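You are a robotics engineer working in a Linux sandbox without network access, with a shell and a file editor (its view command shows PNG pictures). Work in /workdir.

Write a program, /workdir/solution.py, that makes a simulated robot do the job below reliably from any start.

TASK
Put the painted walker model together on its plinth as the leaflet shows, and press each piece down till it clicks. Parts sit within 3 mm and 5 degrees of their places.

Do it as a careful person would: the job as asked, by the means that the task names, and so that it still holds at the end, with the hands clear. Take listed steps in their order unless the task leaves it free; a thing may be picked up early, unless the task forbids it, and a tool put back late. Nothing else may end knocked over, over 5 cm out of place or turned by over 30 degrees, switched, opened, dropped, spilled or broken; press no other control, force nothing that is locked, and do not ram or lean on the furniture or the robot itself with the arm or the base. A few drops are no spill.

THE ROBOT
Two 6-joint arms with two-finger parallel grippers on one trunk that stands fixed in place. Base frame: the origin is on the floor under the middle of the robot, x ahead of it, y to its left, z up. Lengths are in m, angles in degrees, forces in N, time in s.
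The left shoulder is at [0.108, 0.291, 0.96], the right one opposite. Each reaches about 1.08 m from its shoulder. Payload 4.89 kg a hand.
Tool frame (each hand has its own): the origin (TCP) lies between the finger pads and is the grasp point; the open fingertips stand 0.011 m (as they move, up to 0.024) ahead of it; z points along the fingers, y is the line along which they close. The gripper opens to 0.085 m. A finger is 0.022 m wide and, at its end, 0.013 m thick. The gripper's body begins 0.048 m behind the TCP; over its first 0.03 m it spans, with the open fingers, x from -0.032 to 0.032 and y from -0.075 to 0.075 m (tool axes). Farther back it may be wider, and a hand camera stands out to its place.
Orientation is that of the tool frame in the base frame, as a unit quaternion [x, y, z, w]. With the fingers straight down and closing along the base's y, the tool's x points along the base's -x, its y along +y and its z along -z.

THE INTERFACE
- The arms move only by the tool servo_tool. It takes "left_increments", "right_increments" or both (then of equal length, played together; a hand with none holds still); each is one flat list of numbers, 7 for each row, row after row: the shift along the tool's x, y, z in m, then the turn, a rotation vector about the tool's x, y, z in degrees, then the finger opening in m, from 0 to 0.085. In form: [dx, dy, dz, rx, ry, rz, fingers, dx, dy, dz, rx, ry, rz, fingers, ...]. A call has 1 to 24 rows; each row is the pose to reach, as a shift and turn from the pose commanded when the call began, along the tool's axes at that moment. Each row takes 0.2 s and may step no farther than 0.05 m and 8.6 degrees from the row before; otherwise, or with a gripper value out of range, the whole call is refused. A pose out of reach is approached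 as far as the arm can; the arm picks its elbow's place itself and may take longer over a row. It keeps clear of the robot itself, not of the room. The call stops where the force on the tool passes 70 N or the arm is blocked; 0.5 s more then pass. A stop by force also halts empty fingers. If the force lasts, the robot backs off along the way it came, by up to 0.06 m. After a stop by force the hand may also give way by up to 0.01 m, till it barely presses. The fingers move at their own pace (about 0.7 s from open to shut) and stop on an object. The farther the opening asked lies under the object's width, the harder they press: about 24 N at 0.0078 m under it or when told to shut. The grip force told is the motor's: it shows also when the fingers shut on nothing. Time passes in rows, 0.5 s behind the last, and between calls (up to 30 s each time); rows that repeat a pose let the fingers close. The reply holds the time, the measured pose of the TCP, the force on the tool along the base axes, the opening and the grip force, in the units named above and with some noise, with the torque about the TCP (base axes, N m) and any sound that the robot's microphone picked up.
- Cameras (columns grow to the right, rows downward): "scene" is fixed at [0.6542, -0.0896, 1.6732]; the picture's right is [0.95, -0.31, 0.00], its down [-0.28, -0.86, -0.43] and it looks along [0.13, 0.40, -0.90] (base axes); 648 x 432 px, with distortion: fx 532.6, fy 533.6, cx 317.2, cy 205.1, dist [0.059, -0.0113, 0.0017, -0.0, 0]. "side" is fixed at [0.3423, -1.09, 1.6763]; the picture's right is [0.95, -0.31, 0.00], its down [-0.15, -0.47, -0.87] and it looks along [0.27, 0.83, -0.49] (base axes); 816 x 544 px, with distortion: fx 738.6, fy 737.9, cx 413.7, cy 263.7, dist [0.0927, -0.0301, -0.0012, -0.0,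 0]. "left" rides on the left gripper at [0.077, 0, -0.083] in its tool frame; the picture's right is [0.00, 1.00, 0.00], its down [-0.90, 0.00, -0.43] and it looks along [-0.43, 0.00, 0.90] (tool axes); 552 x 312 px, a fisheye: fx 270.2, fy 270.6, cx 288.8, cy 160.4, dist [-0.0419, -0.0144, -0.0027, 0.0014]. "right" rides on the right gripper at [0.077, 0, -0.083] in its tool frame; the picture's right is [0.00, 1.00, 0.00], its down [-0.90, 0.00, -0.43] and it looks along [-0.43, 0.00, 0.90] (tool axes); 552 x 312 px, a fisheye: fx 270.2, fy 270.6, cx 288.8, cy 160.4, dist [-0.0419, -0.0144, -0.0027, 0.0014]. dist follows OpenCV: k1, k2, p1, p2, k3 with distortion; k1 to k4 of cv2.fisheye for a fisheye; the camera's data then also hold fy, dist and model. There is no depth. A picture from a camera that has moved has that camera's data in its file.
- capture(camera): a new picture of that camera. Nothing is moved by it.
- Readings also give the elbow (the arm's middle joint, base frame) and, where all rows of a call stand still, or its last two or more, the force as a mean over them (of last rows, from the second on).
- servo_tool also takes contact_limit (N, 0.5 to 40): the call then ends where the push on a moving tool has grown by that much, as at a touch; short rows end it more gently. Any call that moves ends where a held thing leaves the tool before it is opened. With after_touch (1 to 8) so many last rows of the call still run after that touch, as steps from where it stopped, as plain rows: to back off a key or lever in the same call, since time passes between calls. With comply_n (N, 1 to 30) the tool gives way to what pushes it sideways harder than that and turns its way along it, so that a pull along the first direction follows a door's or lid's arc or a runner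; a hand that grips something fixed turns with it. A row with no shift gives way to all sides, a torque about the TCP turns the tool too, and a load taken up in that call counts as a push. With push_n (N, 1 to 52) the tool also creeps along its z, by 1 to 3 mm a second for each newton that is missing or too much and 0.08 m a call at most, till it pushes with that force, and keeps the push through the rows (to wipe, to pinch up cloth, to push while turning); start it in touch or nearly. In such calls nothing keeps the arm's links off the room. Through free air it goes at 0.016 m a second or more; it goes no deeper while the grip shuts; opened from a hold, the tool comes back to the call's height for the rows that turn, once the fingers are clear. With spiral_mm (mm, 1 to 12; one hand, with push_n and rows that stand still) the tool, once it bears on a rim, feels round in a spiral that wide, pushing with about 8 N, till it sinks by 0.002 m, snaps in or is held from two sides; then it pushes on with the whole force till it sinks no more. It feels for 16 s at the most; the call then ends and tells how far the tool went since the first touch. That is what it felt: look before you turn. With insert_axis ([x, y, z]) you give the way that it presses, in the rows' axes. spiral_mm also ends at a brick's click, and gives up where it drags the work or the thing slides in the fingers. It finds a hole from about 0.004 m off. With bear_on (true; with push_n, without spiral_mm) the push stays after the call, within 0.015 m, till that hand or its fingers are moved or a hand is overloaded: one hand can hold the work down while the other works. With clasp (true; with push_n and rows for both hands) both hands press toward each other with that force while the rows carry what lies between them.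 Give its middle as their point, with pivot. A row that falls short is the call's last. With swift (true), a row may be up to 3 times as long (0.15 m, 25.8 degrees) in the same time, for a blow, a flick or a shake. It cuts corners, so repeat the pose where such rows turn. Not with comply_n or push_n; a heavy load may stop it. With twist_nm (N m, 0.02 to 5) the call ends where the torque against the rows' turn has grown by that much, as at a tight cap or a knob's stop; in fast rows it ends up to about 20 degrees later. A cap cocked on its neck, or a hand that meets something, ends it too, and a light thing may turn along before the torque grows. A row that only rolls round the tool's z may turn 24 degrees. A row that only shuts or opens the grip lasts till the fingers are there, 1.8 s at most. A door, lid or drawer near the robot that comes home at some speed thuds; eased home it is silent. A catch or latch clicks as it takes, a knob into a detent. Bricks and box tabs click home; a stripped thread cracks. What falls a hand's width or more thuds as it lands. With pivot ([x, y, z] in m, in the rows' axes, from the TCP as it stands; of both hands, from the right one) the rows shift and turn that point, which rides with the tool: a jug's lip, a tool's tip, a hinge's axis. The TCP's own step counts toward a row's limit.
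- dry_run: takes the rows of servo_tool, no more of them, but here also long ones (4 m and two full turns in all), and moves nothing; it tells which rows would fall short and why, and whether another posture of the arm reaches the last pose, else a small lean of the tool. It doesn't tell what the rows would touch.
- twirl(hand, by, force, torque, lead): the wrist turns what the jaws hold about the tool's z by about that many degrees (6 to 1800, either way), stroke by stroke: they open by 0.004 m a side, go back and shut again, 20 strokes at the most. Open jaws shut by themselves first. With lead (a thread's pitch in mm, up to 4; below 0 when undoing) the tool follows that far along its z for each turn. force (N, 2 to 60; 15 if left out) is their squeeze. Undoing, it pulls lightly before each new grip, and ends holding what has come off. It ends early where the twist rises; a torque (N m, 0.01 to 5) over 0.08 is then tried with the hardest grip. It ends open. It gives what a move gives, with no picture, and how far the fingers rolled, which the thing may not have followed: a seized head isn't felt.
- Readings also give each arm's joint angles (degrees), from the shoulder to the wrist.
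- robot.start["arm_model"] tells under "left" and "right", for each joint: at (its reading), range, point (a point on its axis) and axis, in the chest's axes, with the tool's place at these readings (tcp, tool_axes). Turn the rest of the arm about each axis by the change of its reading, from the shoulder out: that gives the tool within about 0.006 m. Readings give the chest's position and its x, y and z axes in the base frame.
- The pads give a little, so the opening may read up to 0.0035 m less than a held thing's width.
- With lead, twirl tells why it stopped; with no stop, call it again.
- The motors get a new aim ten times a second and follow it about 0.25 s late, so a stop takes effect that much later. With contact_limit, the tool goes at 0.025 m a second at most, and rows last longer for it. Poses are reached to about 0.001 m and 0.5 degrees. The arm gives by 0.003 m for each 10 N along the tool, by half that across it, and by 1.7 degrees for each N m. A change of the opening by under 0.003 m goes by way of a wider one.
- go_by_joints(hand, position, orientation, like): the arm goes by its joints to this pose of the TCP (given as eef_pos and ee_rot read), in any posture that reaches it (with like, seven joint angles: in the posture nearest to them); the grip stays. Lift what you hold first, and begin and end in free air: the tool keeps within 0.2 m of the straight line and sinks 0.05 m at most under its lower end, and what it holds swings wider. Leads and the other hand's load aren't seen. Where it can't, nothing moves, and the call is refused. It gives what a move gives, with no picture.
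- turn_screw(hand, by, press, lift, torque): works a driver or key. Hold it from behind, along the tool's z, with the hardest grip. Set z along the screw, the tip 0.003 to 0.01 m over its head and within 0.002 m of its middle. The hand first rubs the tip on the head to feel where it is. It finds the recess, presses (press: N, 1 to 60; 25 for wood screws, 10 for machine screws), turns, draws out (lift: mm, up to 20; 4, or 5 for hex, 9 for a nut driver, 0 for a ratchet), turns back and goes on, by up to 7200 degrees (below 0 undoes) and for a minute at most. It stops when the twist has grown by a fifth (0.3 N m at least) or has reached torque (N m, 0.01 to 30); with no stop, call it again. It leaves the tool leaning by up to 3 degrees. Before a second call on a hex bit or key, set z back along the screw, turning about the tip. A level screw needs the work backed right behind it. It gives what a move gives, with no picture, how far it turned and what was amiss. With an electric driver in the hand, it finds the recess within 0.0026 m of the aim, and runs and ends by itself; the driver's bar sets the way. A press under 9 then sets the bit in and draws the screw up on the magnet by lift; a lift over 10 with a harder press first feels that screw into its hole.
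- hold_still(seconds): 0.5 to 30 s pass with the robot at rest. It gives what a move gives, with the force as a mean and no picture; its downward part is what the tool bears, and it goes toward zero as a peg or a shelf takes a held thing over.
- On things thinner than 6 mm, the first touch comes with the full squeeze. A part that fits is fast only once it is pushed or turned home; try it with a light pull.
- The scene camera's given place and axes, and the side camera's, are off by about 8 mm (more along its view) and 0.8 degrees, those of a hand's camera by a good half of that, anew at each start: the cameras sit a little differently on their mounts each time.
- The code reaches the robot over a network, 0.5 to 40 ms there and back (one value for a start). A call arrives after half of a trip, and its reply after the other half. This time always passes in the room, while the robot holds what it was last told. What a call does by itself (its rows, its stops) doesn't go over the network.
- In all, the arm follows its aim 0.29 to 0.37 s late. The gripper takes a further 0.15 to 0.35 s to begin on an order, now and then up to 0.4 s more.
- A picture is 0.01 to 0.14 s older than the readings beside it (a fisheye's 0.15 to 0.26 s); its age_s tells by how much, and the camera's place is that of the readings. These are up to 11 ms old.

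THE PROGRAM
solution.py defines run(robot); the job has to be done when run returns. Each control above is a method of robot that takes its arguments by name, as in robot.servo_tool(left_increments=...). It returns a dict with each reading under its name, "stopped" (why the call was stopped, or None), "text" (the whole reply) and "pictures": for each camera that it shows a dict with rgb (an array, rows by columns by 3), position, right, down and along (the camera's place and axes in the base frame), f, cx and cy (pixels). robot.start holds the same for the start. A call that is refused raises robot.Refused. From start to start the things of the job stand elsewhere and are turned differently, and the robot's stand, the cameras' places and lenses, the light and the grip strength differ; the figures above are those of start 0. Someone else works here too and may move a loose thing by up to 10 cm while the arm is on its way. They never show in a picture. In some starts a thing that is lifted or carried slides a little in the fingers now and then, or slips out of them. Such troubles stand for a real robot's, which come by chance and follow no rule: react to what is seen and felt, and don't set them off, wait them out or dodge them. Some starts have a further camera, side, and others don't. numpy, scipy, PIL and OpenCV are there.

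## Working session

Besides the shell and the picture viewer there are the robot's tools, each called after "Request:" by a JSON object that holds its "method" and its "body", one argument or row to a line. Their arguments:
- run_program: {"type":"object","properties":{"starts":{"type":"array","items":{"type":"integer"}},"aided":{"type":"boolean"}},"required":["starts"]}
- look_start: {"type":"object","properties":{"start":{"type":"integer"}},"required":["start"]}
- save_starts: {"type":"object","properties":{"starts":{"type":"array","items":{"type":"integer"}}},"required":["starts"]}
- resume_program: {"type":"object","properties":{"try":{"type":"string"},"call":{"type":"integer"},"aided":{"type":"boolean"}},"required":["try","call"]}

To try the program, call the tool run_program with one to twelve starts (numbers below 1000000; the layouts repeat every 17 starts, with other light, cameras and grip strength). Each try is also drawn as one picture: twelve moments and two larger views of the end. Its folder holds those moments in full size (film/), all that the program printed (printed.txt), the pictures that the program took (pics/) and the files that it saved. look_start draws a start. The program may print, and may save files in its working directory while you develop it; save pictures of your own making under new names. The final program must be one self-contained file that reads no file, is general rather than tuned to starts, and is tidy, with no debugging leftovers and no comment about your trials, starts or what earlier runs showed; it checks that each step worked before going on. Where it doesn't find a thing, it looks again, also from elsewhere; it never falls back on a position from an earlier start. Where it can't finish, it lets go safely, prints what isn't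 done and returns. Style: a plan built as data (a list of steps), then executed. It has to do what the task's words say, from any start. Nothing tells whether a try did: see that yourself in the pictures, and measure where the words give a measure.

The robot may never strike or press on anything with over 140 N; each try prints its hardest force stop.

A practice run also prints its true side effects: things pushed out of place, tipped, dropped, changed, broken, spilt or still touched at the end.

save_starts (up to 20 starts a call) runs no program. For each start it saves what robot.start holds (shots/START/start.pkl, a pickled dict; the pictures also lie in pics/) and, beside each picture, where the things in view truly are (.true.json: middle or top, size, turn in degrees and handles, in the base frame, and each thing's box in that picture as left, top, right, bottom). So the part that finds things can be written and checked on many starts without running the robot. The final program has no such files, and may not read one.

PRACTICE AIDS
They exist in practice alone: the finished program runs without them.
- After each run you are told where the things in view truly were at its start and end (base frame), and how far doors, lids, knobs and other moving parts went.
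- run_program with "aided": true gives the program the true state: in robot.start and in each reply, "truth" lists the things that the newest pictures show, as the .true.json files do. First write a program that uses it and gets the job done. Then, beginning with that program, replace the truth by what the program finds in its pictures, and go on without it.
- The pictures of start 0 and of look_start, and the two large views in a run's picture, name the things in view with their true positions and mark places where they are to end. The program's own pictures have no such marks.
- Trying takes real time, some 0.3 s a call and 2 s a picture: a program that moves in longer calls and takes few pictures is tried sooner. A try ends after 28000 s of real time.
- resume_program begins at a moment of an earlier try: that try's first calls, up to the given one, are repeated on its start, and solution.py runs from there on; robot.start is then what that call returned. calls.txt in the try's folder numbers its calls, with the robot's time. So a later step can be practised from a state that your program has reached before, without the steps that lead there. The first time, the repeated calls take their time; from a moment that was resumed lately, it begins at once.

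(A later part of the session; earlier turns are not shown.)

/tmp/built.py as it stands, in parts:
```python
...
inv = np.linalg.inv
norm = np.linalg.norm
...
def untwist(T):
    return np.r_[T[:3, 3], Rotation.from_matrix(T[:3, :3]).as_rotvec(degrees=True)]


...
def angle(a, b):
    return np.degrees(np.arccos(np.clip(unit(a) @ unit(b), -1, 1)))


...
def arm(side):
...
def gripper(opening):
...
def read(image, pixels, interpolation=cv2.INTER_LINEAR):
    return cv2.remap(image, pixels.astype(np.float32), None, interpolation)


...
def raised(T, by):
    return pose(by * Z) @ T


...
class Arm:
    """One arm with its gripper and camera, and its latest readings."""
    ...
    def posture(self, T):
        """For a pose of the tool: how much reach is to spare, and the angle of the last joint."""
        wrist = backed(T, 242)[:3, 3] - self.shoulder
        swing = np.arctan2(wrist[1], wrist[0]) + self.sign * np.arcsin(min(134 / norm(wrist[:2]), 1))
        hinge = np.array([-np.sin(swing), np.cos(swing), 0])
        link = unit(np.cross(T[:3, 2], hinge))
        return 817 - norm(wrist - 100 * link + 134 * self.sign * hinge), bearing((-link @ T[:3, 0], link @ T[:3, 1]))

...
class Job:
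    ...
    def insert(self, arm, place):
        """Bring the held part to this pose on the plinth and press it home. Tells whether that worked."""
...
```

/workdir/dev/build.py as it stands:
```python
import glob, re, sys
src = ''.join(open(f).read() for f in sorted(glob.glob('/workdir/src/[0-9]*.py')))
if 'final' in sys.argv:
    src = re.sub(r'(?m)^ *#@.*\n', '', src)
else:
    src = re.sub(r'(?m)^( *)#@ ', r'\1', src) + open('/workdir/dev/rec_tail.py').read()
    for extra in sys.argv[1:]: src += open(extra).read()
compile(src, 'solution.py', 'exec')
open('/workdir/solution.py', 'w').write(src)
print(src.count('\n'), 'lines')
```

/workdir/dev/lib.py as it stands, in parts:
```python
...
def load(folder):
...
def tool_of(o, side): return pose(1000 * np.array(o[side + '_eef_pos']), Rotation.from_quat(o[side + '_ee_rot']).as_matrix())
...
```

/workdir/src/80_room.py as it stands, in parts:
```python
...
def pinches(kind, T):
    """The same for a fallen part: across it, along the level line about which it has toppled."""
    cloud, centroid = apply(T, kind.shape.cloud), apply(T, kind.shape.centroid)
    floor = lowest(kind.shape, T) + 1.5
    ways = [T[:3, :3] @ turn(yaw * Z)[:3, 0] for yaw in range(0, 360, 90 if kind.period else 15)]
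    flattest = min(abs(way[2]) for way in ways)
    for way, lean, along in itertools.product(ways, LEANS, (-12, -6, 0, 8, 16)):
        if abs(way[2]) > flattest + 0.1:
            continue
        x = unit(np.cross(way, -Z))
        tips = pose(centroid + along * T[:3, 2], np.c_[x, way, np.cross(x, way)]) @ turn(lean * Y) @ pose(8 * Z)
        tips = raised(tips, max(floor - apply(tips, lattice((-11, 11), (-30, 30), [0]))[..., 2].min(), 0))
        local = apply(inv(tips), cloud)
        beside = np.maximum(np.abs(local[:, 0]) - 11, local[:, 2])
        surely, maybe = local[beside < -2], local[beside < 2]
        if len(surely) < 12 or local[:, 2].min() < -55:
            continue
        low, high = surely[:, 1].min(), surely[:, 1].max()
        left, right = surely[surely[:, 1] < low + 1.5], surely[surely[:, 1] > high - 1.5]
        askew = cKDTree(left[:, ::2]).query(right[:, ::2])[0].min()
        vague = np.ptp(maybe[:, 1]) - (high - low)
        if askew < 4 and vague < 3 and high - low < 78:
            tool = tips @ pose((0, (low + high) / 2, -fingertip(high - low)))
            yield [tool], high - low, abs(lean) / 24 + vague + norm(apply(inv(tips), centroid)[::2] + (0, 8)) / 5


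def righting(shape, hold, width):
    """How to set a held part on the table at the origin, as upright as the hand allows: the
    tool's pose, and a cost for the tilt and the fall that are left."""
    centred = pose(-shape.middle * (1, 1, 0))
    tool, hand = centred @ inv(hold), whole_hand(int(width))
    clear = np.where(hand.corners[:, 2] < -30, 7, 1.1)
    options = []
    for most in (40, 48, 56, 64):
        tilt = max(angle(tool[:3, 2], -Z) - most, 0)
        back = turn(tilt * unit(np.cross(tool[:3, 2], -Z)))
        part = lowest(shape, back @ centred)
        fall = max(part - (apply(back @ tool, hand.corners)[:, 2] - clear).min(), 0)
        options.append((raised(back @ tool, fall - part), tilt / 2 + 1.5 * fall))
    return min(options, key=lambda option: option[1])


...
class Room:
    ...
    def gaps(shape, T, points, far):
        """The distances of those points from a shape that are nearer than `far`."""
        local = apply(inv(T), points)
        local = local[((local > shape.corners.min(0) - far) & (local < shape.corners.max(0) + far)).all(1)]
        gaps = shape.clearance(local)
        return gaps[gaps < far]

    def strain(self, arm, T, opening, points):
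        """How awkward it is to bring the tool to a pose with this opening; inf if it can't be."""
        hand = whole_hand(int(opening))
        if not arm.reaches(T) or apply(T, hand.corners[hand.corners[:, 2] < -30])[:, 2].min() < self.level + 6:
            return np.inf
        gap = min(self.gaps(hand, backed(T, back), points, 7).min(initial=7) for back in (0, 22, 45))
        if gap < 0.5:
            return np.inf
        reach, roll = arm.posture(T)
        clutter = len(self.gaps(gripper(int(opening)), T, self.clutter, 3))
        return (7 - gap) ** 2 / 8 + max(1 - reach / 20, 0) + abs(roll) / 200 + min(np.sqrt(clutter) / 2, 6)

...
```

```bash
cd /workdir && python3 - <<'E'
def sub(f, old, new):
    s=open(f).read(); assert s.count(old)==1,(f,old,s.count(old)); open(f,'w').write(s.replace(old,new))
f='/workdir/src/80_room.py'
sub(f,'high - low < 78','high - low < 82')
sub(f,'options.append((raised(back @ tool, fall - part), tilt / 2 + 1.5 * fall))','options.append((raised(back @ tool, fall - part), tilt / 2 + 1.5 * fall + (angle((back @ tool)[:3, 2], -Z) / 40) ** 2))')
sub(f,'clutter = len(self.gaps(gripper(int(opening)), T, self.clutter, 3))','clutter = len(self.gaps(hand, T, self.clutter, 3))')
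E
cat > dev/ev.py <<'E'
from lib import *
def rel(A,B):
    t=untwist(inv(A)@B);return '['+' '.join('%.1f'%v for v in t[:3])+' |'+' '.join('%.1f'%v for v in t[3:])+']'
def f3(v): return '('+' '.join('%.1f'%x for x in v)+')'
def lines(folder):
    E=pickle.load(open(folder+'/events.pkl','rb'));P=np.eye(4)
    for w,i,d in E:
        if w in('calibrated','model','refound'):P=d['plinth']
        inP=lambda T,U:f3(P[:3,:3].T@(T-U)[:3,3])
        if w=='plinth': s='%.2f rough %s'%(d['rating'],rel(d['pose'],d['rough']))
        elif w=='calibrated': s='%s %s %s %s'%(d['side'],d['correction'],d['plinth'][:3,3],d['balance'])
        elif w=='found': s='%s %.2f at %s tilt %.0f %s'%(d['name'],d['rating'],f3(d['pose'][:3,3]),angle(d['pose'][:3,2],Z),['%.2f@%.0f'%(r,norm((T-d['pose'])[:3,3])) for r,T in d['rivals'][1:]])
        elif w=='pregrasp': s='%s %s r %.2f/%.2f cost %.1f open %.0f lean %.0f %s'%(d['name'],rel(d['was'],d['pose']),d['rating'],d['expected'],d['cost'],d['opening'],angle(d['take'][:3,2],-Z),d['side'])
        elif w=='closed': s='w %.1f/%.1f %s F%s'%(d['width'],d['expected'],rel(d['take'],d['tool']),f3(d['force']))
        elif w=='inhand': s=rel(inv(d['planned']),inv(d['hold']))
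        elif w=='hover': s='hold d%s turn%s r %.2f w %.1f'%(f3((d['hold']-d['before'])[:3,3]),f3(untwist(d['hold']@inv(d['before']))[3:]),d['rating'],d['width'])
        elif w in('model','refound'): s='%s r %.2f'%(rel(d['was'],d['plinth']),d['rating'])
        elif w=='above': s='%s nudge %s'%(inP(d['tool'],d['leave']),d['nudge'])
        elif w in('touch','press'): s='%s F%s w%.1f %s'%(inP(d['tool'],d['leave']),f3(P[:3,:3].T@d['force']),d['width'],d['sounds'])
        elif w=='fitted': s='%s %s r %.2f'%(d['name'],rel(d['goal'],d['seen']),d['rating'])
        else: s=' '.join('%s=%s'%(k,f3(v) if getattr(v,'shape',0)==(3,) else f3(v[:3,3]) if getattr(v,'shape',0)==(4,4) else '%.1f'%v if isinstance(v,float) else v) for k,v in d.items() if k!='cpu')
        yield i,w,d,s
def show(folder,only=None,lo=0,hi=1e9):
    for i,w,d,s in lines(folder):
        if (not only or w in only) and lo<=i<=hi: print(i,w,s)
if __name__=='__main__':
    a=sys.argv;show('/workdir/runs/'+a[1],a[2].split(',') if len(a)>2 and a[2] else None,*map(int,a[3:]))
E
cat > dev/odd.py <<'E'
"""one block per try: only the unusual events"""
from ev import *
for f in sorted(sum((glob.glob('/workdir/runs/'+a+'*') for a in sys.argv[1:]),[])):
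    if not os.path.exists(f+'/events.pkl'): print(f,'no events');continue
    L=list(lines(f));n=sum(w=='fitted' for i,w,d,s in L);name='';planned=False
    pr=open(f+'/printed.txt').read().strip()
    print('==',f[14:],'layout',int(f.split('start')[1])%17,'fitted',n,'calls',L[-1][0] if L else 0,'min model r %.2f'%min([d['rating'] for i,w,d,s in L if w=='model']+[1]),'min seat r %.2f'%min([d['rating'] for i,w,d,s in L if w=='fitted']+[1]),pr[-300:])
    for i,w,d,s in L:
        if w=='plan': name=d['name'];planned=True
        odd=(w in('bump','slipped','missed','refound','press') or w=='plan' and d['tilt']>1 or w=='found' and (planned or d['rating']<.4)
          or w=='hover' and (norm((d['hold']-d['before'])[:3,3])>1.8) or w=='touch' and 'snap' not in d['sounds']
          or w=='pregrasp' and (d['rating']<.65*d['expected'] or norm((d['pose']-d['was'])[:3,3])>2.5) or w=='model' and (d['rating']<.33 or norm((d['was']-d['plinth'])[:3,3])>2.5)
          or w=='fitted' and (d['rating']<.3 or norm((d['goal']-d['seen'])[:3,3])>2) or w=='calibrated' and planned or w=='closed' and abs(d['width']-d['expected'])>2.5)
        if odd: print('  ',i,w,'' if name in s else name,s[:150])
E
python3 dev/build.py
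```

```text
1638 lines
```

Request:
{"method": "run_program", "body": {
  "starts": [24,30,29,21,22,25,26,27],
  "aided": true
}}

```text
start 24: the program ran to its end; ended at 742 s after 366 calls; force stops 0; side effects: none; picture: runs/012_start24/film.png
truly, at the start (base frame, m): walker plinth middle [0.812, 0.175, 0.763], turned -90.0 degrees; red leg middle [0.894, 0.434, 0.772], turned -172.0 degrees; yellow leg middle [1.053, -0.021, 0.772], turned -85.0 degrees; hip block middle [0.808, 0.311, 0.752], turned 93.0 degrees; green torso middle [1.007, 0.173, 0.762], turned -18.0 degrees; cream cockpit middle [0.942, 0.384, 0.756], turned -137.0 degrees; black engine middle [0.757, 0.046, 0.756], turned 128.0 degrees; copper exhaust pipe middle [0.794, -0.042, 0.759], turned -102.0 degrees; copper exhaust pipe middle [0.862, -0.055, 0.759], turned 12.0 degrees; drill arm middle [0.948, 0.273, 0.769], turned -3.0 degrees; red shoulder dome middle [0.823, 0.038, 0.748], turned 0.0 degrees; claw arm middle [0.997, 0.046, 0.769], turned -27.0 degrees; yellow shoulder dome middle [0.878, -0.01, 0.748], turned -93.0 degrees; white signal pod middle [0.744, -0.023, 0.751], turned -152.0 degrees; radar dish middle [0.786, 0.39, 0.75], turned -177.0 degrees; round battlement middle [0.778, -0.09, 0.749], turned -90.0 degrees
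truly, at the end (base frame, m): walker plinth middle [0.81, 0.175, 0.763], turned -90.0 degrees; red leg middle [0.808, 0.195, 0.795], turned -90.0 degrees; yellow leg middle [0.808, 0.155, 0.795], turned -91.0 degrees; hip block middle [0.811, 0.175, 0.833], turned 90.0 degrees; green torso middle [0.811, 0.175, 0.861], turned -90.0 degrees; cream cockpit middle [0.781, 0.175, 0.861], turned -90.0 degrees; black engine middle [0.84, 0.175, 0.861], turned 89.0 degrees; copper exhaust pipe middle [0.841, 0.187, 0.889], turned -146.0 degrees; copper exhaust pipe middle [0.84, 0.163, 0.889], turned 175.0 degrees; drill arm middle [0.789, 0.218, 0.85], turned -90.0 degrees; red shoulder dome middle [0.811, 0.219, 0.881], turned -76.0 degrees; claw arm middle [0.79, 0.131, 0.85], turned -90.0 degrees; yellow shoulder dome middle [0.812, 0.131, 0.881], turned 71.0 degrees; white signal pod middle [0.811, 0.175, 0.888], turned -89.0 degrees; radar dish middle [0.811, 0.175, 0.902], turned 167.0 degrees; spray turntable middle [0.4, 0.675, 0.843], turned 0.0 degrees

start 30: the program ran to its end; ended at 757 s after 378 calls; force stops 0; side effects: none; picture: runs/012_start30/film.png
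truly, at the start (base frame, m): walker plinth middle [0.769, -0.309, 0.763], turned -135.0 degrees; red leg middle [0.999, -0.157, 0.772], turned -131.0 degrees; yellow leg middle [0.783, -0.554, 0.772], turned 63.0 degrees; hip block middle [0.943, -0.122, 0.752], turned 62.0 degrees; green torso middle [0.904, -0.36, 0.762], turned 112.0 degrees; cream cockpit middle [1.077, -0.261, 0.756], turned 39.0 degrees; black engine middle [0.619, -0.354, 0.756], turned 37.0 degrees; copper exhaust pipe middle [0.796, -0.493, 0.759], turned -125.0 degrees; copper exhaust pipe middle [0.723, -0.536, 0.759], turned 154.0 degrees; drill arm middle [0.976, -0.273, 0.769], turned 76.0 degrees; red shoulder dome middle [0.866, -0.249, 0.748], turned 108.0 degrees; claw arm middle [0.889, -0.509, 0.769], turned 81.0 degrees; yellow shoulder dome middle [0.837, -0.428, 0.748], turned -47.0 degrees; white signal pod middle [0.669, -0.42, 0.751], turned 138.0 degrees; radar dish middle [0.848, -0.181, 0.75], turned 28.0 degrees; portcullis middle [0.545, -0.565, 0.767], turned -135.0 degrees
truly, at the end (base frame, m): walker plinth middle [0.767, -0.307, 0.763], turned -135.0 degrees; red leg middle [0.779, -0.291, 0.795], turned -135.0 degrees; yellow leg middle [0.751, -0.32, 0.795], turned -134.0 degrees; hip block middle [0.767, -0.308, 0.833], turned 45.0 degrees; green torso middle [0.767, -0.307, 0.861], turned -135.0 degrees; cream cockpit middle [0.746, -0.286, 0.861], turned -135.0 degrees; black engine middle [0.788, -0.328, 0.861], turned 45.0 degrees; copper exhaust pipe middle [0.78, -0.337, 0.889], turned -79.0 degrees; copper exhaust pipe middle [0.796, -0.32, 0.889], turned -130.0 degrees; drill arm middle [0.782, -0.261, 0.85], turned -135.0 degrees; red shoulder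 dome middle [0.798, -0.276, 0.881], turned -86.0 degrees; claw arm middle [0.721, -0.324, 0.85], turned -135.0 degrees; yellow shoulder dome middle [0.736, -0.339, 0.881], turned 14.0 degrees; white signal pod middle [0.767, -0.308, 0.888], turned 45.0 degrees; radar dish middle [0.767, -0.308, 0.902], turned -2.0 degrees; portcullis middle [0.545, -0.565, 0.767], turned -135.0 degrees

start 29: the program ran to its end; ended at 1230 s after 542 calls; force stops 0; side effects: none; picture: runs/012_start29/film.png
truly, at the start (base frame, m): walker plinth middle [0.794, 0.177, 0.763], turned -88.0 degrees; red leg middle [0.884, 0.483, 0.772], turned 99.0 degrees; yellow leg middle [1.044, 0.033, 0.772], turned 31.0 degrees; hip block middle [0.808, 0.367, 0.752], turned -179.0 degrees; green torso middle [0.933, 0.179, 0.762], turned -90.0 degrees; cream cockpit middle [0.903, 0.107, 0.756], turned 13.0 degrees; black engine middle [0.762, 0.058, 0.756], turned -15.0 degrees; copper exhaust pipe middle [0.956, 0.273, 0.759], turned 58.0 degrees; copper exhaust pipe middle [0.802, 0.01, 0.759], turned 16.0 degrees; drill arm middle [1.023, 0.19, 0.769], turned -178.0 degrees; red shoulder dome middle [0.763, 0.32, 0.748], turned -75.0 degrees; claw arm middle [0.881, 0.006, 0.769], turned 27.0 degrees; yellow shoulder dome middle [0.743, -0.03, 0.748], turned 55.0 degrees; white signal pod middle [0.984, -0.011, 0.751], turned -15.0 degrees; radar dish middle [0.913, 0.346, 0.75], turned -143.0 degrees; round battlement middle [0.778, -0.09, 0.749], turned -90.0 degrees
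truly, at the end (base frame, m): walker plinth middle [0.799, 0.173, 0.763], turned -86.0 degrees; red leg middle [0.795, 0.193, 0.795], turned -86.0 degrees; yellow leg middle [0.798, 0.153, 0.795], turned -87.0 degrees; hip block middle [0.8, 0.173, 0.833], turned 94.0 degrees; green torso middle [0.8, 0.173, 0.861], turned -86.0 degrees; cream cockpit middle [0.77, 0.171, 0.861], turned -86.0 degrees; black engine middle [0.829, 0.175, 0.861], turned -86.0 degrees; copper exhaust pipe middle [0.828, 0.187, 0.889], turned 45.0 degrees; copper exhaust pipe middle [0.83, 0.163, 0.889], turned -57.0 degrees; drill arm middle [0.775, 0.214, 0.85], turned -86.0 degrees; red shoulder dome middle [0.797, 0.217, 0.881], turned 152.0 degrees; claw arm middle [0.782, 0.127, 0.85], turned -85.0 degrees; yellow shoulder dome middle [0.803, 0.129, 0.881], turned -6.0 degrees; white signal pod middle [0.984, -0.011, 0.751], turned -15.0 degrees; radar dish middle [0.913, 0.346, 0.75], turned -143.0 degrees; red thumb nut middle [0.472, 0.675, 0.824], turned 0.0 degrees
Stopped: the signal pod did not click home. Not done: fit the signal pod, fit the radar dish, look the model over.

start 21: the program ran to its end; ended at 914 s after 447 calls; force stops 0; side effects: none; picture: runs/012_start21/film.png
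truly, at the start (base frame, m): walker plinth middle [0.799, 0.179, 0.763], turned -83.0 degrees; red leg middle [1.05, 0.266, 0.772], turned 152.0 degrees; yellow leg middle [0.945, -0.03, 0.772], turned 33.0 degrees; hip block middle [0.811, 0.366, 0.752], turned -41.0 degrees; green torso middle [0.937, 0.172, 0.762], turned 19.0 degrees; cream cockpit middle [0.753, 0.444, 0.756], turned 0.0 degrees; black engine middle [0.798, 0.041, 0.756], turned -168.0 degrees; copper exhaust pipe middle [0.864, 0.067, 0.759], turned -27.0 degrees; copper exhaust pipe middle [1.072, 0.218, 0.759], turned -33.0 degrees; drill arm middle [0.93, 0.314, 0.769], turned 141.0 degrees; red shoulder dome middle [0.943, 0.44, 0.748], turned 171.0 degrees; claw arm middle [0.928, 0.064, 0.769], turned -175.0 degrees; yellow shoulder dome middle [0.823, -0.022, 0.748], turned -133.0 degrees; white signal pod middle [0.766, -0.009, 0.751], turned -21.0 degrees; radar dish middle [0.742, 0.307, 0.75], turned -91.0 degrees; round battlement middle [0.778, -0.09, 0.749], turned -90.0 degrees
truly, at the end (base frame, m): walker plinth middle [0.804, 0.169, 0.763], turned -84.0 degrees; red leg middle [0.799, 0.188, 0.795], turned -84.0 degrees; yellow leg middle [0.803, 0.149, 0.795], turned -85.0 degrees; hip block middle [0.805, 0.169, 0.833], turned -84.0 degrees; green torso middle [0.804, 0.169, 0.861], turned -84.0 degrees; cream cockpit middle [0.774, 0.166, 0.861], turned -83.0 degrees; black engine middle [0.833, 0.172, 0.861], turned 96.0 degrees; copper exhaust pipe middle [0.832, 0.184, 0.889], turned -27.0 degrees; copper exhaust pipe middle [0.835, 0.16, 0.889], turned -110.0 degrees; drill arm middle [0.778, 0.21, 0.85], turned -84.0 degrees; red shoulder dome middle [0.8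, 0.213, 0.881], turned 78.0 degrees; claw arm middle [0.788, 0.123, 0.85], turned -84.0 degrees; yellow shoulder dome middle [0.809, 0.125, 0.881], turned 152.0 degrees; white signal pod middle [0.805, 0.169, 0.888], turned 96.0 degrees; radar dish middle [0.805, 0.169, 0.902], turned -169.0 degrees; red thumb nut middle [0.472, 0.675, 0.824], turned 0.0 degrees

start 22: the program ran to its end; ended at 729 s after 355 calls; force stops 0; side effects: none; picture: runs/012_start22/film.png
truly, at the start (base frame, m): walker plinth middle [0.762, 0.275, 0.763], turned -90.0 degrees; red leg middle [0.946, 0.363, 0.772], turned 65.0 degrees; yellow leg middle [0.795, 0.137, 0.772], turned 15.0 degrees; hip block middle [0.735, 0.404, 0.752], turned -44.0 degrees; green torso middle [0.848, 0.421, 0.762], turned -32.0 degrees; cream cockpit middle [0.99, 0.491, 0.756], turned 103.0 degrees; black engine middle [1.016, 0.2, 0.756], turned -119.0 degrees; copper exhaust pipe middle [0.882, 0.14, 0.759], turned 4.0 degrees; copper exhaust pipe middle [0.682, 0.391, 0.759], turned -168.0 degrees; drill arm middle [0.726, 0.487, 0.769], turned 7.0 degrees; red shoulder dome middle [1.024, 0.413, 0.748], turned 107.0 degrees; claw arm middle [0.903, 0.246, 0.769], turned 115.0 degrees; yellow shoulder dome middle [0.879, 0.057, 0.748], turned -88.0 degrees; white signal pod middle [0.731, 0.091, 0.751], turned -149.0 degrees; radar dish middle [0.795, 0.558, 0.75], turned -83.0 degrees; round battlement middle [0.728, 0.01, 0.749], turned -90.0 degrees
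truly, at the end (base frame, m): walker plinth middle [0.76, 0.275, 0.763], turned -90.0 degrees; red leg middle [0.758, 0.295, 0.795], turned -90.0 degrees; yellow leg middle [0.758, 0.255, 0.795], turned -91.0 degrees; hip block middle [0.761, 0.275, 0.833], turned -90.0 degrees; green torso middle [0.761, 0.275, 0.861], turned -90.0 degrees; cream cockpit middle [0.731, 0.275, 0.861], turned -90.0 degrees; black engine middle [0.79, 0.275, 0.861], turned -90.0 degrees; copper exhaust pipe middle [0.79, 0.287, 0.889], turned 10.0 degrees; copper exhaust pipe middle [0.79, 0.263, 0.889], turned -77.0 degrees; drill arm middle [0.739, 0.318, 0.85], turned -90.0 degrees; red shoulder dome middle [0.761, 0.319, 0.881], turned 17.0 degrees; claw arm middle [0.74, 0.231, 0.85], turned -90.0 degrees; yellow shoulder dome middle [0.762, 0.231, 0.881], turned 171.0 degrees; white signal pod middle [0.761, 0.275, 0.888], turned -90.0 degrees; radar dish middle [0.761, 0.275, 0.902], turned -98.0 degrees; red thumb nut middle [0.422, 0.775, 0.824], turned 0.0 degrees

start 25: the program ran to its end; ended at 653 s after 326 calls; force stops 0; side effects: none; picture: runs/012_start25/film.png
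truly, at the start (base frame, m): walker plinth middle [0.728, 0.176, 0.763], turned -94.0 degrees; red leg middle [0.726, 0.039, 0.772], turned 70.0 degrees; yellow leg middle [0.834, 0.202, 0.772], turned 43.0 degrees; hip block middle [0.926, 0.307, 0.752], turned 83.0 degrees; green torso middle [0.938, 0.11, 0.762], turned 7.0 degrees; cream cockpit middle [0.747, 0.407, 0.756], turned -68.0 degrees; black engine middle [0.851, 0.3, 0.756], turned -8.0 degrees; copper exhaust pipe middle [0.664, 0.067, 0.759], turned 78.0 degrees; copper exhaust pipe middle [0.841, 0.053, 0.759], turned -145.0 degrees; drill arm middle [0.88, 0.398, 0.769], turned 25.0 degrees; red shoulder dome middle [0.65, 0.341, 0.748], turned 173.0 degrees; claw arm middle [0.953, 0.004, 0.769], turned 93.0 degrees; yellow shoulder dome middle [0.653, -0.024, 0.748], turned -160.0 degrees; white signal pod middle [0.843, 0.101, 0.751], turned 149.0 degrees; radar dish middle [0.777, 0.343, 0.75], turned -78.0 degrees; round battlement middle [0.678, -0.09, 0.749], turned -90.0 degrees
truly, at the end (base frame, m): walker plinth middle [0.727, 0.176, 0.763], turned -93.0 degrees; red leg middle [0.725, 0.196, 0.795], turned -93.0 degrees; yellow leg middle [0.723, 0.156, 0.795], turned -93.0 degrees; hip block middle [0.728, 0.176, 0.833], turned -94.0 degrees; green torso middle [0.727, 0.176, 0.861], turned -93.0 degrees; cream cockpit middle [0.697, 0.177, 0.861], turned -94.0 degrees; black engine middle [0.757, 0.174, 0.861], turned -93.0 degrees; copper exhaust pipe middle [0.757, 0.186, 0.889], turned 50.0 degrees; copper exhaust pipe middle [0.756, 0.162, 0.889], turned -9.0 degrees; drill arm middle [0.708, 0.22, 0.85], turned -93.0 degrees; red shoulder dome middle [0.73, 0.22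, 0.881], turned 82.0 degrees; claw arm middle [0.704, 0.133, 0.85], turned -93.0 degrees; yellow shoulder dome middle [0.725, 0.132, 0.881], turned 126.0 degrees; white signal pod middle [0.728, 0.176, 0.888], turned 87.0 degrees; radar dish middle [0.728, 0.176, 0.902], turned -93.0 degrees; extractor grille middle [0.3, 0.675, 0.827], turned 0.0 degrees

start 26: the program ran to its end; ended at 664 s after 332 calls; force stops 0; side effects: none; picture: runs/012_start26/film.png
truly, at the start (base frame, m): walker plinth middle [0.746, 0.276, 0.763], turned -93.0 degrees; red leg middle [0.727, 0.425, 0.772], turned -69.0 degrees; yellow leg middle [0.681, 0.158, 0.772], turned -59.0 degrees; hip block middle [0.846, 0.424, 0.752], turned -40.0 degrees; green torso middle [1.0, 0.17, 0.762], turned 161.0 degrees; cream cockpit middle [0.93, 0.281, 0.756], turned 46.0 degrees; black engine middle [0.874, 0.274, 0.756], turned -113.0 degrees; copper exhaust pipe middle [1.032, 0.294, 0.759], turned 51.0 degrees; copper exhaust pipe middle [0.69, 0.097, 0.759], turned -42.0 degrees; drill arm middle [0.814, 0.14, 0.769], turned -73.0 degrees; red shoulder dome middle [0.973, 0.484, 0.748], turned 61.0 degrees; claw arm middle [0.878, 0.34, 0.769], turned -91.0 degrees; yellow shoulder dome middle [0.81, 0.071, 0.748], turned 40.0 degrees; white signal pod middle [0.894, 0.103, 0.751], turned 31.0 degrees; radar dish middle [0.802, 0.502, 0.75], turned -158.0 degrees; round battlement middle [0.728, 0.01, 0.749], turned -90.0 degrees
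truly, at the end (base frame, m): walker plinth middle [0.744, 0.276, 0.763], turned -93.0 degrees; red leg middle [0.743, 0.296, 0.795], turned -93.0 degrees; yellow leg middle [0.741, 0.256, 0.795], turned -93.0 degrees; hip block middle [0.745, 0.276, 0.833], turned 87.0 degrees; green torso middle [0.745, 0.276, 0.861], turned -93.0 degrees; cream cockpit middle [0.715, 0.278, 0.861], turned -93.0 degrees; black engine middle [0.774, 0.275, 0.861], turned -93.0 degrees; copper exhaust pipe middle [0.774, 0.263, 0.889], turned 124.0 degrees; copper exhaust pipe middle [0.775, 0.287, 0.889], turned -27.0 degrees; drill arm middle [0.725, 0.32, 0.85], turned -92.0 degrees; red shoulder dome middle [0.748, 0.32, 0.881], turned 136.0 degrees; claw arm middle [0.722, 0.234, 0.85], turned -93.0 degrees; yellow shoulder dome middle [0.743, 0.232, 0.881], turned 27.0 degrees; white signal pod middle [0.745, 0.276, 0.888], turned 87.0 degrees; radar dish middle [0.745, 0.276, 0.902], turned -176.0 degrees; red thumb nut middle [0.422, 0.775, 0.824], turned 0.0 degrees

start 27: the program ran to its end; ended at 1053 s after 471 calls; force stops 0; side effects: none; picture: runs/012_start27/film.png
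truly, at the start (base frame, m): walker plinth middle [0.704, 0.214, 0.763], turned -91.0 degrees; red leg middle [0.948, 0.341, 0.772], turned 75.0 degrees; yellow leg middle [0.672, 0.078, 0.772], turned 140.0 degrees; hip block middle [0.758, 0.389, 0.752], turned 172.0 degrees; green torso middle [0.84, 0.175, 0.762], turned -81.0 degrees; cream cockpit middle [0.836, 0.477, 0.756], turned 79.0 degrees; black engine middle [0.824, -0.019, 0.756], turned -166.0 degrees; copper exhaust pipe middle [0.959, 0.118, 0.759], turned -33.0 degrees; copper exhaust pipe middle [0.963, 0.186, 0.759], turned 48.0 degrees; drill arm middle [0.825, 0.319, 0.769], turned -92.0 degrees; red shoulder dome middle [0.916, 0.067, 0.748], turned -162.0 degrees; claw arm middle [0.93, -0.008, 0.769], turned -18.0 degrees; yellow shoulder dome middle [0.848, 0.053, 0.748], turned 48.0 degrees; white signal pod middle [0.723, 0.02, 0.751], turned 49.0 degrees; radar dish middle [0.751, 0.33, 0.75], turned 113.0 degrees; red thumb nut middle [0.372, 0.675, 0.824], turned 0.0 degrees
truly, at the end (base frame, m): walker plinth middle [0.701, 0.215, 0.763], turned -90.0 degrees; red leg middle [0.698, 0.235, 0.795], turned -90.0 degrees; yellow leg middle [0.698, 0.195, 0.795], turned -90.0 degrees; hip block middle [0.702, 0.215, 0.833], turned 90.0 degrees; green torso middle [0.701, 0.215, 0.861], turned -90.0 degrees; cream cockpit middle [0.671, 0.215, 0.861], turned -90.0 degrees; black engine middle [0.731, 0.215, 0.861], turned 90.0 degrees; copper exhaust pipe middle [0.731, 0.227, 0.889], turned -17.0 degrees; copper exhaust pipe middle [0.731, 0.203, 0.889], turned 152.0 degrees; drill arm middle [0.679, 0.258, 0.85], turned -90.0 degrees; red shoulder dome middle [0.702, 0.259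, 0.881], turned 122.0 degrees; claw arm middle [0.68, 0.17, 0.85], turned -90.0 degrees; yellow shoulder dome middle [0.702, 0.171, 0.881], turned -24.0 degrees; white signal pod middle [0.702, 0.215, 0.888], turned 90.0 degrees; radar dish middle [0.751, 0.33, 0.75], turned 113.0 degrees; extractor grille middle [0.3, 0.675, 0.827], turned 0.0 degrees
Stopped: the radar dish was not found. Not done: fit the radar dish, look the model over.
```

```bash
cd /workdir && python3 dev/odd.py 012
```

```text
== 012_start21 layout 4 fitted 14 calls 446 min model r 0.15 min seat r 0.37 
   78 hover yellow leg hold d(1.7 -0.0 1.5) turn(-0.1 1.0 -0.4) r 0.32 w 18.0
   137 touch torso (-0.6 -0.9 6.8) F(1.0 -0.4 -0.2) w33.8 
   149 pregrasp  engine [-4.2 -0.0 0.0 |-0.0 0.0 -2.0] r 0.02/0.70 cost 5.3 open 52 lean 0 left
   168 found  engine 0.69 at (738.9 25.5 740.5) tilt 0 ['0.67@25', '0.67@25', '0.39@12']
   232 missed exhaust pipe tool=(1054.8 215.6 820.1) take=(1063.4 216.9 778.7) force=(-0.3 -0.7 -0.2)
   246 model exhaust pipe [3.6 -1.4 0.0 |0.0 0.0 -0.5] r 0.58
   253 found  exhaust pipe 0.48 at (1072.2 217.7 777.5) tilt 180 ['0.47@0', '0.47@0', '0.47@0']
   253 plan  name=exhaust pipe fitting=False tilt=179.7 left=71.0 at=(1072.2 217.7 777.5) to=(925.3 370.9 747.7) cost=44.2
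   279 model exhaust pipe [3.9 -4.4 -0.0 |0.0 0.0 -0.7] r 0.15
   281 found  exhaust pipe 0.50 at (933.4 334.0 747.3) tilt 91 ['0.38@37', '0.23@15', '0.00@233']
   281 plan  name=exhaust pipe fitting=False tilt=90.8 left=0.0 at=(933.4 334.0 747.3) to=(925.3 370.9 740.5) cost=5.3
   289 hover exhaust pipe hold d(1.8 -0.3 -2.1) turn(0.4 4.9 0.6) r 0.29 w 13.3
   297 pregrasp  exhaust pipe [3.6 0.4 0.0 |0.0 0.0 0.1] r 0.50/0.50 cost 0.7 open 32 lean 0 left
   304 model exhaust pipe [1.2 4.0 0.0 |-0.0 -0.0 0.6] r 0.25
   308 refound exhaust pipe [7.8 6.9 -0.0 |-0.0 0.0 -1.3] r 0.47
   411 hover signal pod hold d(0.2 0.0 2.0) turn(0.0 0.6 -0.3) r 0.39 w 34.1
== 012_start22 layout 5 fitted 14 calls 354 min model r 0.49 min seat r 0.37 
   74 hover yellow leg hold d(-0.3 1.8 -0.0) turn(-1.8 -0.3 -0.5) r 0.22 w 20.1
   106 slipped torso tool=(839.8 409.5 882.9) sounds=
   118 found  torso 0.63 at (849.1 422.3 740.8) tilt 0 ['0.49@37', '0.46@0', '0.44@37']
   126 hover torso hold d(-0.5 -0.2 3.7) turn(0.3 0.3 -0.1) r 0.44 w 33.7
   133 touch torso (0.6 0.9 -0.3) F(1.2 -0.8 3.9) w33.7 
   134 press torso (0.6 1.0 -1.5) F(0.8 -3.0 19.0) w33.7 heard: snap
   271 touch claw arm (-0.6 -0.4 6.4) F(-0.9 -0.9 1.0) w20.3 
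== 012_start24 layout 7 fitted 14 calls 365 min model r 0.52 min seat r 0.38 
   67 calibrated yellow leg right [ 2.71  4.75 -0.66  0.45 -0.04  0.62] [811.68 174.87 740.93] [0.98 1.   1.02]
   130 slipped torso tool=(988.5 192.3 857.3) sounds=
   149 found  torso 0.59 at (1001.0 176.7 740.9) tilt 0 ['0.44@1', '0.38@37', '0.36@37']
   299 hover red dome hold d(-0.2 0.0 -3.6) turn(-0.0 -0.3 0.0) r 0.31 w 27.5
== 012_start25 layout 8 fitted 14 calls 325 min model r 0.47 min seat r 0.38 
   49 model red leg [-4.4 0.2 0.0 |0.0 0.0 0.1] r 0.62
   51 touch red leg (-0.5 0.1 6.8) F(-0.1 0.9 1.4) w19.7 
   53 model red leg [3.7 -0.0 0.0 |-0.0 -0.0 -0.0] r 0.73
== 012_start26 layout 9 fitted 14 calls 331 min model r 0.50 min seat r 0.36 
== 012_start27 layout 10 fitted 13 calls 470 min model r 0.00 min seat r 0.37 Stopped: the radar dish was not found. Not done: fit the radar dish, look the model over.
   70 found  radar dish 0.30 at (892.4 -98.1 741.1) tilt 0 ['0.13@412', '0.12@481', '0.12@220']
   70 found  signal pod 0.13 at (1053.0 374.3 741.0) tilt 0 ['0.15@496', '0.13@0', '0.13@141']
   99 hover yellow leg hold d(-0.3 -2.0 2.2) turn(1.8 -0.2 0.5) r 0.35 w 19.7
   178 touch cockpit (0.0 -0.0 5.5) F(0.4 -0.3 1.1) w25.4 
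   245 pregrasp  claw arm [0.0 -2.9 -0.0 |-0.0 -0.0 -0.6] r 0.58/0.48 cost 1.6 open 38 lean 12 left
   293 pregrasp  yellow dome [3.1 0.2 -0.0 |0.0 -0.0 0.2] r 0.72/0.59 cost 0.4 open 46 lean 0 left
   299 hover yellow dome hold d(-1.4 0.1 1.3) turn(-0.0 -2.5 0.0) r 0.21 w 28.0
   332 found yellow dome signal pod 0.48 at (723.1 19.7 741.0) tilt 0 ['0.33@17', '0.33@325', '0.32@482']
   353 pregrasp  radar dish [-2.9 2.7 0.0 |0.0 -0.0 1.3] r 0.28/0.30 cost 4.4 open 46 lean 24 left
   354 missed radar dish tool=(883.9 -88.0 790.7) take=(890.4 -91.0 773.1) force=(0.0 -0.2 1.1)
   368 model radar dish [3.4 -2.1 -0.0 |-0.0 0.0 -0.6] r 0.35
   381 found  radar dish 0.35 at (881.3 -91.0 769.8) tilt 156 ['0.32@2', '0.31@0', '0.23@185']
   381 plan  name=radar dish fitting=False tilt=156.3 left=81.0 at=(881.3 -91.0 769.8) to=(838.7 25.7 751.5) cost=56.8
   386 calibrated radar dish right [-3.88 -1.86 -6.24 -0.45  0.89 -0.99] [699.   210.89 741.02] [0.91 0.97 1.12]
   389 pregrasp  radar dish [2.8 6.0 -2.4 |-0.2 -0.1 -0.5] r 0.32/0.35 cost 56.8 open 43 lean 13 right
   404 model radar dish [-0.8 -1.0 -0.0 |-0.0 -0.0 0.1] r 0.32
   411 found  radar dish 0.34 at (962.6 -171.0 765.7) tilt 148 ['0.34@82', '0.33@81', '0.33@81']
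   411 plan  name=radar dish fitting=False tilt=147.9 left=38.9 at=(962.6 -171.0 765.7) to=(838.1 26.8 744.8) cost=35.6
   415 pregrasp  radar dish [2.0 -6.0 -1.4 |-5.1 0.2 -8.1] r 0.11/0.34 cost 35.6 open 45 lean 45 right
   429 model radar dish [0.0 -0.0 0.0 |-0.0 -0.0 0.0] r 0.00
   438 found  radar dish 0.25 at (1086.5 -189.6 763.4) tilt 151 ['0.24@228', '0.23@127', '0.21@127']
   470 found  radar dish 0.28 at (603.8 576.7 757.1) tilt 154 ['0.27@728', '0.27@469', '0.27@470']
== 012_start29 layout 12 fitted 12 calls 539 min model r 0.52 min seat r 0.38 Stopped: the signal pod did not click home. Not done: fit the signal pod, fit the radar dish, look the model over.
   56 hover red leg hold d(-0.3 0.1 2.7) turn(0.3 -0.3 -0.4) r 0.29 w 19.8
   77 hover yellow leg hold d(-0.9 -0.1 1.9) turn(-0.0 1.3 0.2) r 0.25 w 18.0
   128 slipped torso tool=(840.2 180.6 897.3) sounds=heard: thud
   142 found  torso 0.66 at (932.7 179.2 741.0) tilt 0 ['0.53@0', '0.49@36', '0.45@36']
   149 hover torso hold d(-0.3 -0.0 6.3) turn(0.1 0.4 -0.1) r 0.41 w 34.1
   154 touch torso (-0.2 -0.1 3.9) F(2.5 1.5 1.6) w34.1 
   155 press torso (-0.2 -0.3 -1.4) F(3.4 1.0 4.2) w34.1 heard: snap
   206 hover exhaust pipe hold d(-0.1 0.1 3.7) turn(-0.1 -0.1 -0.1) r 0.29 w 13.3
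   262 touch drill arm (0.0 0.5 3.9) F(0.9 -0.1 -0.3) w19.9 
   263 press drill arm (-0.2 0.9 -1.2) F(-3.6 -3.0 6.9) w19.9 heard: snap
   298 hover red dome hold d(-0.8 0.0 -3.0) turn(-0.0 -1.4 -0.0) r 0.27 w 27.5
   336 closed signal pod w 0.0/22.0 [-13.3 1.0 -17.4 |0.2 -1.4 -0.2] F(-0.2 0.9 -0.5)
   337 missed signal pod tool=(983.1 -10.1 791.9) take=(977.3 -9.6 769.4) force=(0.1 0.8 0.1)
   358 found  signal pod 0.53 at (983.6 -11.1 741.0) tilt 0 ['0.53@14', '0.53@14', '0.52@14']
   361 missed signal pod tool=(958.4 -5.0 809.2) take=(975.9 -8.9 769.0) force=(-0.1 0.2 -0.4)
   382 found  signal pod 0.54 at (983.7 -11.2 741.0) tilt 0 ['0.51@15', '0.51@15', '0.51@15']
   385 missed signal pod tool=(957.3 -4.6 809.5) take=(975.2 -9.0 769.0) force=(0.1 -0.6 0.3)
   406 found  signal pod 0.55 at (983.8 -11.3 741.0) tilt 0 ['0.52@14', '0.52@15', '0.52@15']
   409 missed signal pod tool=(958.7 -3.4 809.2) take=(975.5 -8.8 769.0) force=(-0.4 -0.6 0.5)
   430 found  signal pod 0.54 at (983.4 -11.3 741.0) tilt 0 ['0.51@14', '0.50@14', '0.50@14']
   437 closed signal pod w 0.1/22.0 [-17.5 2.4 -27.9 |-0.1 -1.4 0.0] F(-0.3 -0.4 -0.6)
   438 missed signal pod tool=(982.3 -8.5 802.0) take=(977.2 -9.6 769.4) force=(-0.3 -0.3 -0.3)
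   459 found  signal pod 0.55 at (983.7 -11.3 741.0) tilt 0 ['0.52@15', '0.52@15', '0.52@15']
   462 missed signal pod tool=(966.8 -5.1 825.9) take=(975.8 -9.0 769.0) force=(-1.1 0.2 0.7)
   483 found  signal pod 0.54 at (983.6 -11.2 741.0) tilt 0 ['0.52@15', '0.52@15', '0.52@15']
   490 closed signal pod w 0.0/22.0 [-18.3 1.6 -28.3 |-0.1 -1.6 -0.2] F(0.8 1.0 -0.1)
   491 missed signal pod tool=(982.5 -9.0 802.7) take=(977.1 -9.2 769.4) force=(-0.3 0.1 1.1)
   512 found  signal pod 0.55 at (983.6 -11.2 741.0) tilt 0 ['0.52@15', '0.52@15', '0.51@15']
   515 missed signal pod tool=(964.0 -7.2 814.6) take=(975.7 -9.0 769.0) force=(-1.8 -0.1 3.0)
   536 found  signal pod 0.56 at (983.7 -11.1 741.0) tilt 0 ['0.52@14', '0.51@14', '0.51@14']
   539 missed signal pod tool=(962.0 -6.3 823.4) take=(975.7 -8.9 769.0) force=(0.6 -0.3 0.0)
== 012_start30 layout 13 fitted 14 calls 377 min model r 0.53 min seat r 0.33 
   86 touch yellow leg (1.3 -0.8 3.7) F(0.1 0.7 0.6) w19.9 
   87 press yellow leg (0.4 -0.8 -0.5) F(0.6 -0.6 6.9) w19.9 heard: snap
   125 touch torso (-0.4 -0.1 -0.3) F(1.5 0.9 3.7) w33.8 
   126 press torso (-0.2 0.3 -1.3) F(3.0 -1.2 17.5) w33.8 heard: snap
   133 pregrasp  engine [-5.9 1.0 0.0 |-0.0 0.0 6.2] r 0.16/0.71 cost 5.3 open 60 lean 0 right
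   151 found  engine 0.76 at (597.3 -402.1 741.2) tilt 0 ['0.75@25', '0.75@25', '0.46@28']
   179 hover cockpit hold d(-0.1 0.0 -1.8) turn(-0.2 1.5 0.3) r 0.49 w 24.8
```

```bash
cd /workdir && cat > /tmp/q.py <<'E'
import sys; sys.path.insert(0,'/workdir/dev')
from lib import *
class F: pass
for run,idx in (('012_start29',(331,332,333,334,335,359,360,361)),('012_start21',(229,230,231,232))):
    log=pickle.load(open('/workdir/runs/'+run+'/log.pkl','rb'));r=F();r.start=log[0][2];arm=Arm(r,'left')
    for i in idx:
        n,kw,o=log[i]
        if n=='capture': print(i,'capture');continue
        T=tool_of(o,'left')
        print(i,len(kw['left_increments'])//7,{k:v for k,v in kw.items() if 'incr' not in k},T[:3,3].round(),'z',T[:3,2],'post',np.round(arm.posture(T)),o['left_joint angles'],'|',o['text'].splitlines()[0][:230] )
E
python3 /tmp/q.py; python3 dev/ev.py 012_start29 plan,pregrasp 325 360;  python3 dev/ev.py 012_start21 plan,pregrasp 225 235
```

```text
331 capture
332 15 {'contact_limit': 8} [982.  -9. 789.] z [ 0.41 -0.11 -0.91] post [ 2. -3.] [17.6, 87.2, 0.0, 5.3, 117.5, 91.1, 2.5] | time_s: 685.7
333 2 {} [984.  -9. 804.] z [ 0.42 -0.11 -0.9 ] post [ 1. -3.] [17.6, 86.0, 0.0, 5.6, 117.3, 91.2, 2.6] | time_s: 687.4
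334 2 {} [981. -10. 788.] z [ 0.41 -0.11 -0.9 ] post [ 2. -3.] [17.7, 87.3, 0.0, 5.0, 117.4, 91.1, 2.8] | time_s: 688.4
335 2 {} [983. -10. 791.] z [ 0.42 -0.11 -0.9 ] post [ 2. -3.] [17.7, 86.6, 0.0, 6.2, 118.3, 91.4, 2.9] | time_s: 689.3
359 13 {} [941.   1. 822.] z [ 0.55 -0.16 -0.82] post [71. -2.] [17.9, 66.7, 0.0, 48.0, 149.6, 91.2, 2.0] | time_s: 755.7
360 capture
361 14 {'contact_limit': 8} [958.  -5. 809.] z [ 0.56 -0.15 -0.82] post [52. -3.] [18.0, 71.1, 0.0, 41.1, 147.2, 91.7, 2.6] | time_s: 757.9
229 capture
230 14 {} [1025.  212.  831.] z [ 0.57  0.07 -0.82] post [ 53. -11.] [6.2, 69.1, 0.0, 41.5, 145.0, 97.3, 11.2] | time_s: 479.7
231 capture
232 15 {'contact_limit': 8} [1055.  216.  820.] z [ 0.58  0.06 -0.81] post [ 27. -11.] [5.7, 75.8, 0.0, 29.9, 141.2, 97.1, 10.6] | time_s: 482.4
329 plan name=signal pod fitting=False tilt=0.0 left=0.0 at=(983.4 -10.5 741.0) to=(915.5 238.8 740.9) cost=11.2
331 pregrasp signal pod [0.1 -0.7 0.0 |-0.0 -0.0 0.9] r 0.51/0.48 cost 11.2 open 40 lean 24 left
358 plan name=signal pod fitting=False tilt=0.0 left=0.0 at=(983.6 -11.1 741.0) to=(915.8 237.2 740.9) cost=11.7
360 pregrasp signal pod [0.0 -0.1 0.0 |-0.0 0.0 0.2] r 0.52/0.53 cost 11.7 open 40 lean 35 left
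229 plan name=exhaust pipe fitting=False tilt=0.0 left=0.0 at=(1070.4 219.4 740.5) to=(903.7 205.9 740.5) cost=4.8
231 pregrasp exhaust pipe [1.6 0.9 0.0 |-0.0 -0.0 -0.1] r 0.38/0.45 cost 4.8 open 32 lean 35 left
```

```bash
cd /workdir && cat > /tmp/q.py <<'E'
import sys; sys.path.insert(0,'/workdir/dev')
from lib import *
for run,idx in (('012_start29',(332,333,361,385)),('012_start21',(232,))):
    log=pickle.load(open('/workdir/runs/'+run+'/log.pkl','rb'))
    for i in idx:
        n,kw,o=log[i]
        print(i,o['stopped'],[l for l in o['text'].splitlines() if not l.startswith(('right','left_j','left_e','time','chest'))])
        print(np.reshape(kw['left_increments'],(-1,7))[[0,-1]]*[1000,1000,1000,1,1,1,1000],o['left_elbow'])
print(log[0][2]['arm_model']['left'])
E
python3 /tmp/q.py
```

```text
332 None ['left_contact_force: [0.2, -1.1, -0.2]', 'left_wrist_torque: [-0.02, -0.01, -0.01]', 'left_grip_width: 0.0397', 'left_finger_force: 0.0', "left joints allow a turn about the tool's z of: [170.0, -170.0]", 'the left forearm leant on something, up to 59 N', 'hardest press of base, trunk or arm so far: 53 N']
[[ 0.03 -0.13  4.73 -0.03 -0.02 -0.05 40.  ]
 [ 0.42 -1.83 66.28 -0.35 -0.24 -0.73 40.  ]] [0.4621, 0.2861, 0.9815]
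333 stopped in row 2 (left hand): the arm was blocked (forearm on something outside); the commanded pose is now the measured one ['left_contact_force: [0.3, -0.4, -1.4]', 'left_wrist_torque: [-0.01, 0.0, 0.02]', 'left_grip_width: 0.0397', 'left_finger_force: 0.2', "left joints allow a turn about the tool's z of: [170.0, -170.0]", 'the left forearm leant on something, up to 78 N', 'hardest press of base, trunk or arm so far: 66 N', 'stops so far: 1', 'stopped in row 2 (left hand): the arm was blocked (forearm on something outside); the commanded pose is now the measured one']
[[11.96 -1.78 16.07 -0.05  1.15 -0.13 40.  ]
 [11.89 -1.79 16.11 -0.05  1.15 -0.13 40.  ]] [0.4607, 0.2852, 0.9885]
361 stopped in row 8 (left hand): the arm was blocked (forearm on something outside); the commanded pose is now the measured one ['left_contact_force: [-0.1, 0.2, -0.4]', 'left_wrist_torque: [-0.03, 0.0, 0.03]', 'left_grip_width: 0.0399', 'left_finger_force: 0.0', "left joints allow a turn about the tool's z of: [170.0, -170.0]", 'the left forearm leant on something, up to 61 N', 'hardest press of base, trunk or arm so far: 79 N', 'stops so far: 3', 'stopped in row 8 (left hand): the arm was blocked (forearm on something outside); the commanded pose is now the measured one']
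[[ 0.04  0.    4.99 -0.03 -0.01 -0.02 40.  ]
 [ 0.58  0.06 64.88 -0.38 -0.08 -0.21 40.  ]] [0.4418, 0.2891, 1.0955]
385 stopped in row 8 (left hand): the arm was blocked (forearm on something outside); the commanded pose is now the measured one ['left_contact_force: [0.1, -0.6, 0.3]', 'left_wrist_torque: [0.01, 0.0, 0.01]', 'left_grip_width: 0.0399', 'left_finger_force: 0.0', "left joints allow a turn about the tool's z of: [170.0, -170.0]", 'the left forearm leant on something, up to 59 N', 'hardest press of base, trunk or arm so far: 79 N', 'stops so far: 4', 'stopped in row 8 (left hand): the arm was blocked (forearm on something outside); the commanded pose is now the measured one']
[[ 0.02 -0.03  4.95  0.01  0.02  0.02 40.  ]
 [ 0.2  -0.39 64.3   0.1   0.23  0.26 40.  ]] [0.4413, 0.2896, 1.0995]
232 stopped in row 11 (left hand): the arm was blocked (forearm on something outside); the commanded pose is now the measured one ['left_contact_force: [-0.3, -0.7, -0.2]', 'left_wrist_torque: [0.03, -0.06, -0.03]', 'left_grip_width: 0.0321', 'left_finger_force: 0.1', "left joints allow a turn about the tool's z of: [180.0, -160.0]", 'the left forearm leant on something, up to 83 N', 'hardest press of base, trunk or arm so far: 70 N', 'stops so far: 1', 'stopped in row 11 (left hand): the arm was blocked (forearm on something outside); the commanded pose is now the measured one']
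[[-0.12  0.03  4.66 -0.01 -0.    0.02 31.6 ]
 [-1.7   0.41 65.27 -0.19 -0.04  0.28 31.6 ]] [0.4677, 0.3741, 1.0647]
{'at': [-11.78, -3.84, 0.0, 115.09, 111.25, 90.0, -11.8], 'range': [[-170.0, 170.0], [-95.0, 112.0], [0.0, 0.0], [2.0, 164.0], [-66.0, 273.0], [-170.0, 170.0], [-175.0, 175.0]], 'point': [[0.06, 0.42, 0.0], [0.0882, 0.2849, 0.0], [0.0882, 0.2849, 0.0], [0.0335, 0.4073, 0.424], [0.3912, 0.4819, 0.282], [0.4171, 0.3576, 0.282], [0.515, 0.378, 0.182]], 'axis': [[0.0, 0.0, -1.0], [-0.2042, 0.9789, 0.0], [0.0, 0.0, 0.0], [-0.2042, 0.9789, 0.0], [0.2042, -0.9789, 0.0], [0.9789, 0.2042, 0.0], [0.0, 0.0, 1.0]], 'slides': [False, False, False, False, False, False, False], 'tcp': [0.515, 0.378, 0.0399], 'tool_axes': [[-1.0, 0.0003, 0.0], [0.0003, 1.0, 0.0], [0.0, 0.0, -1.0]]}
```

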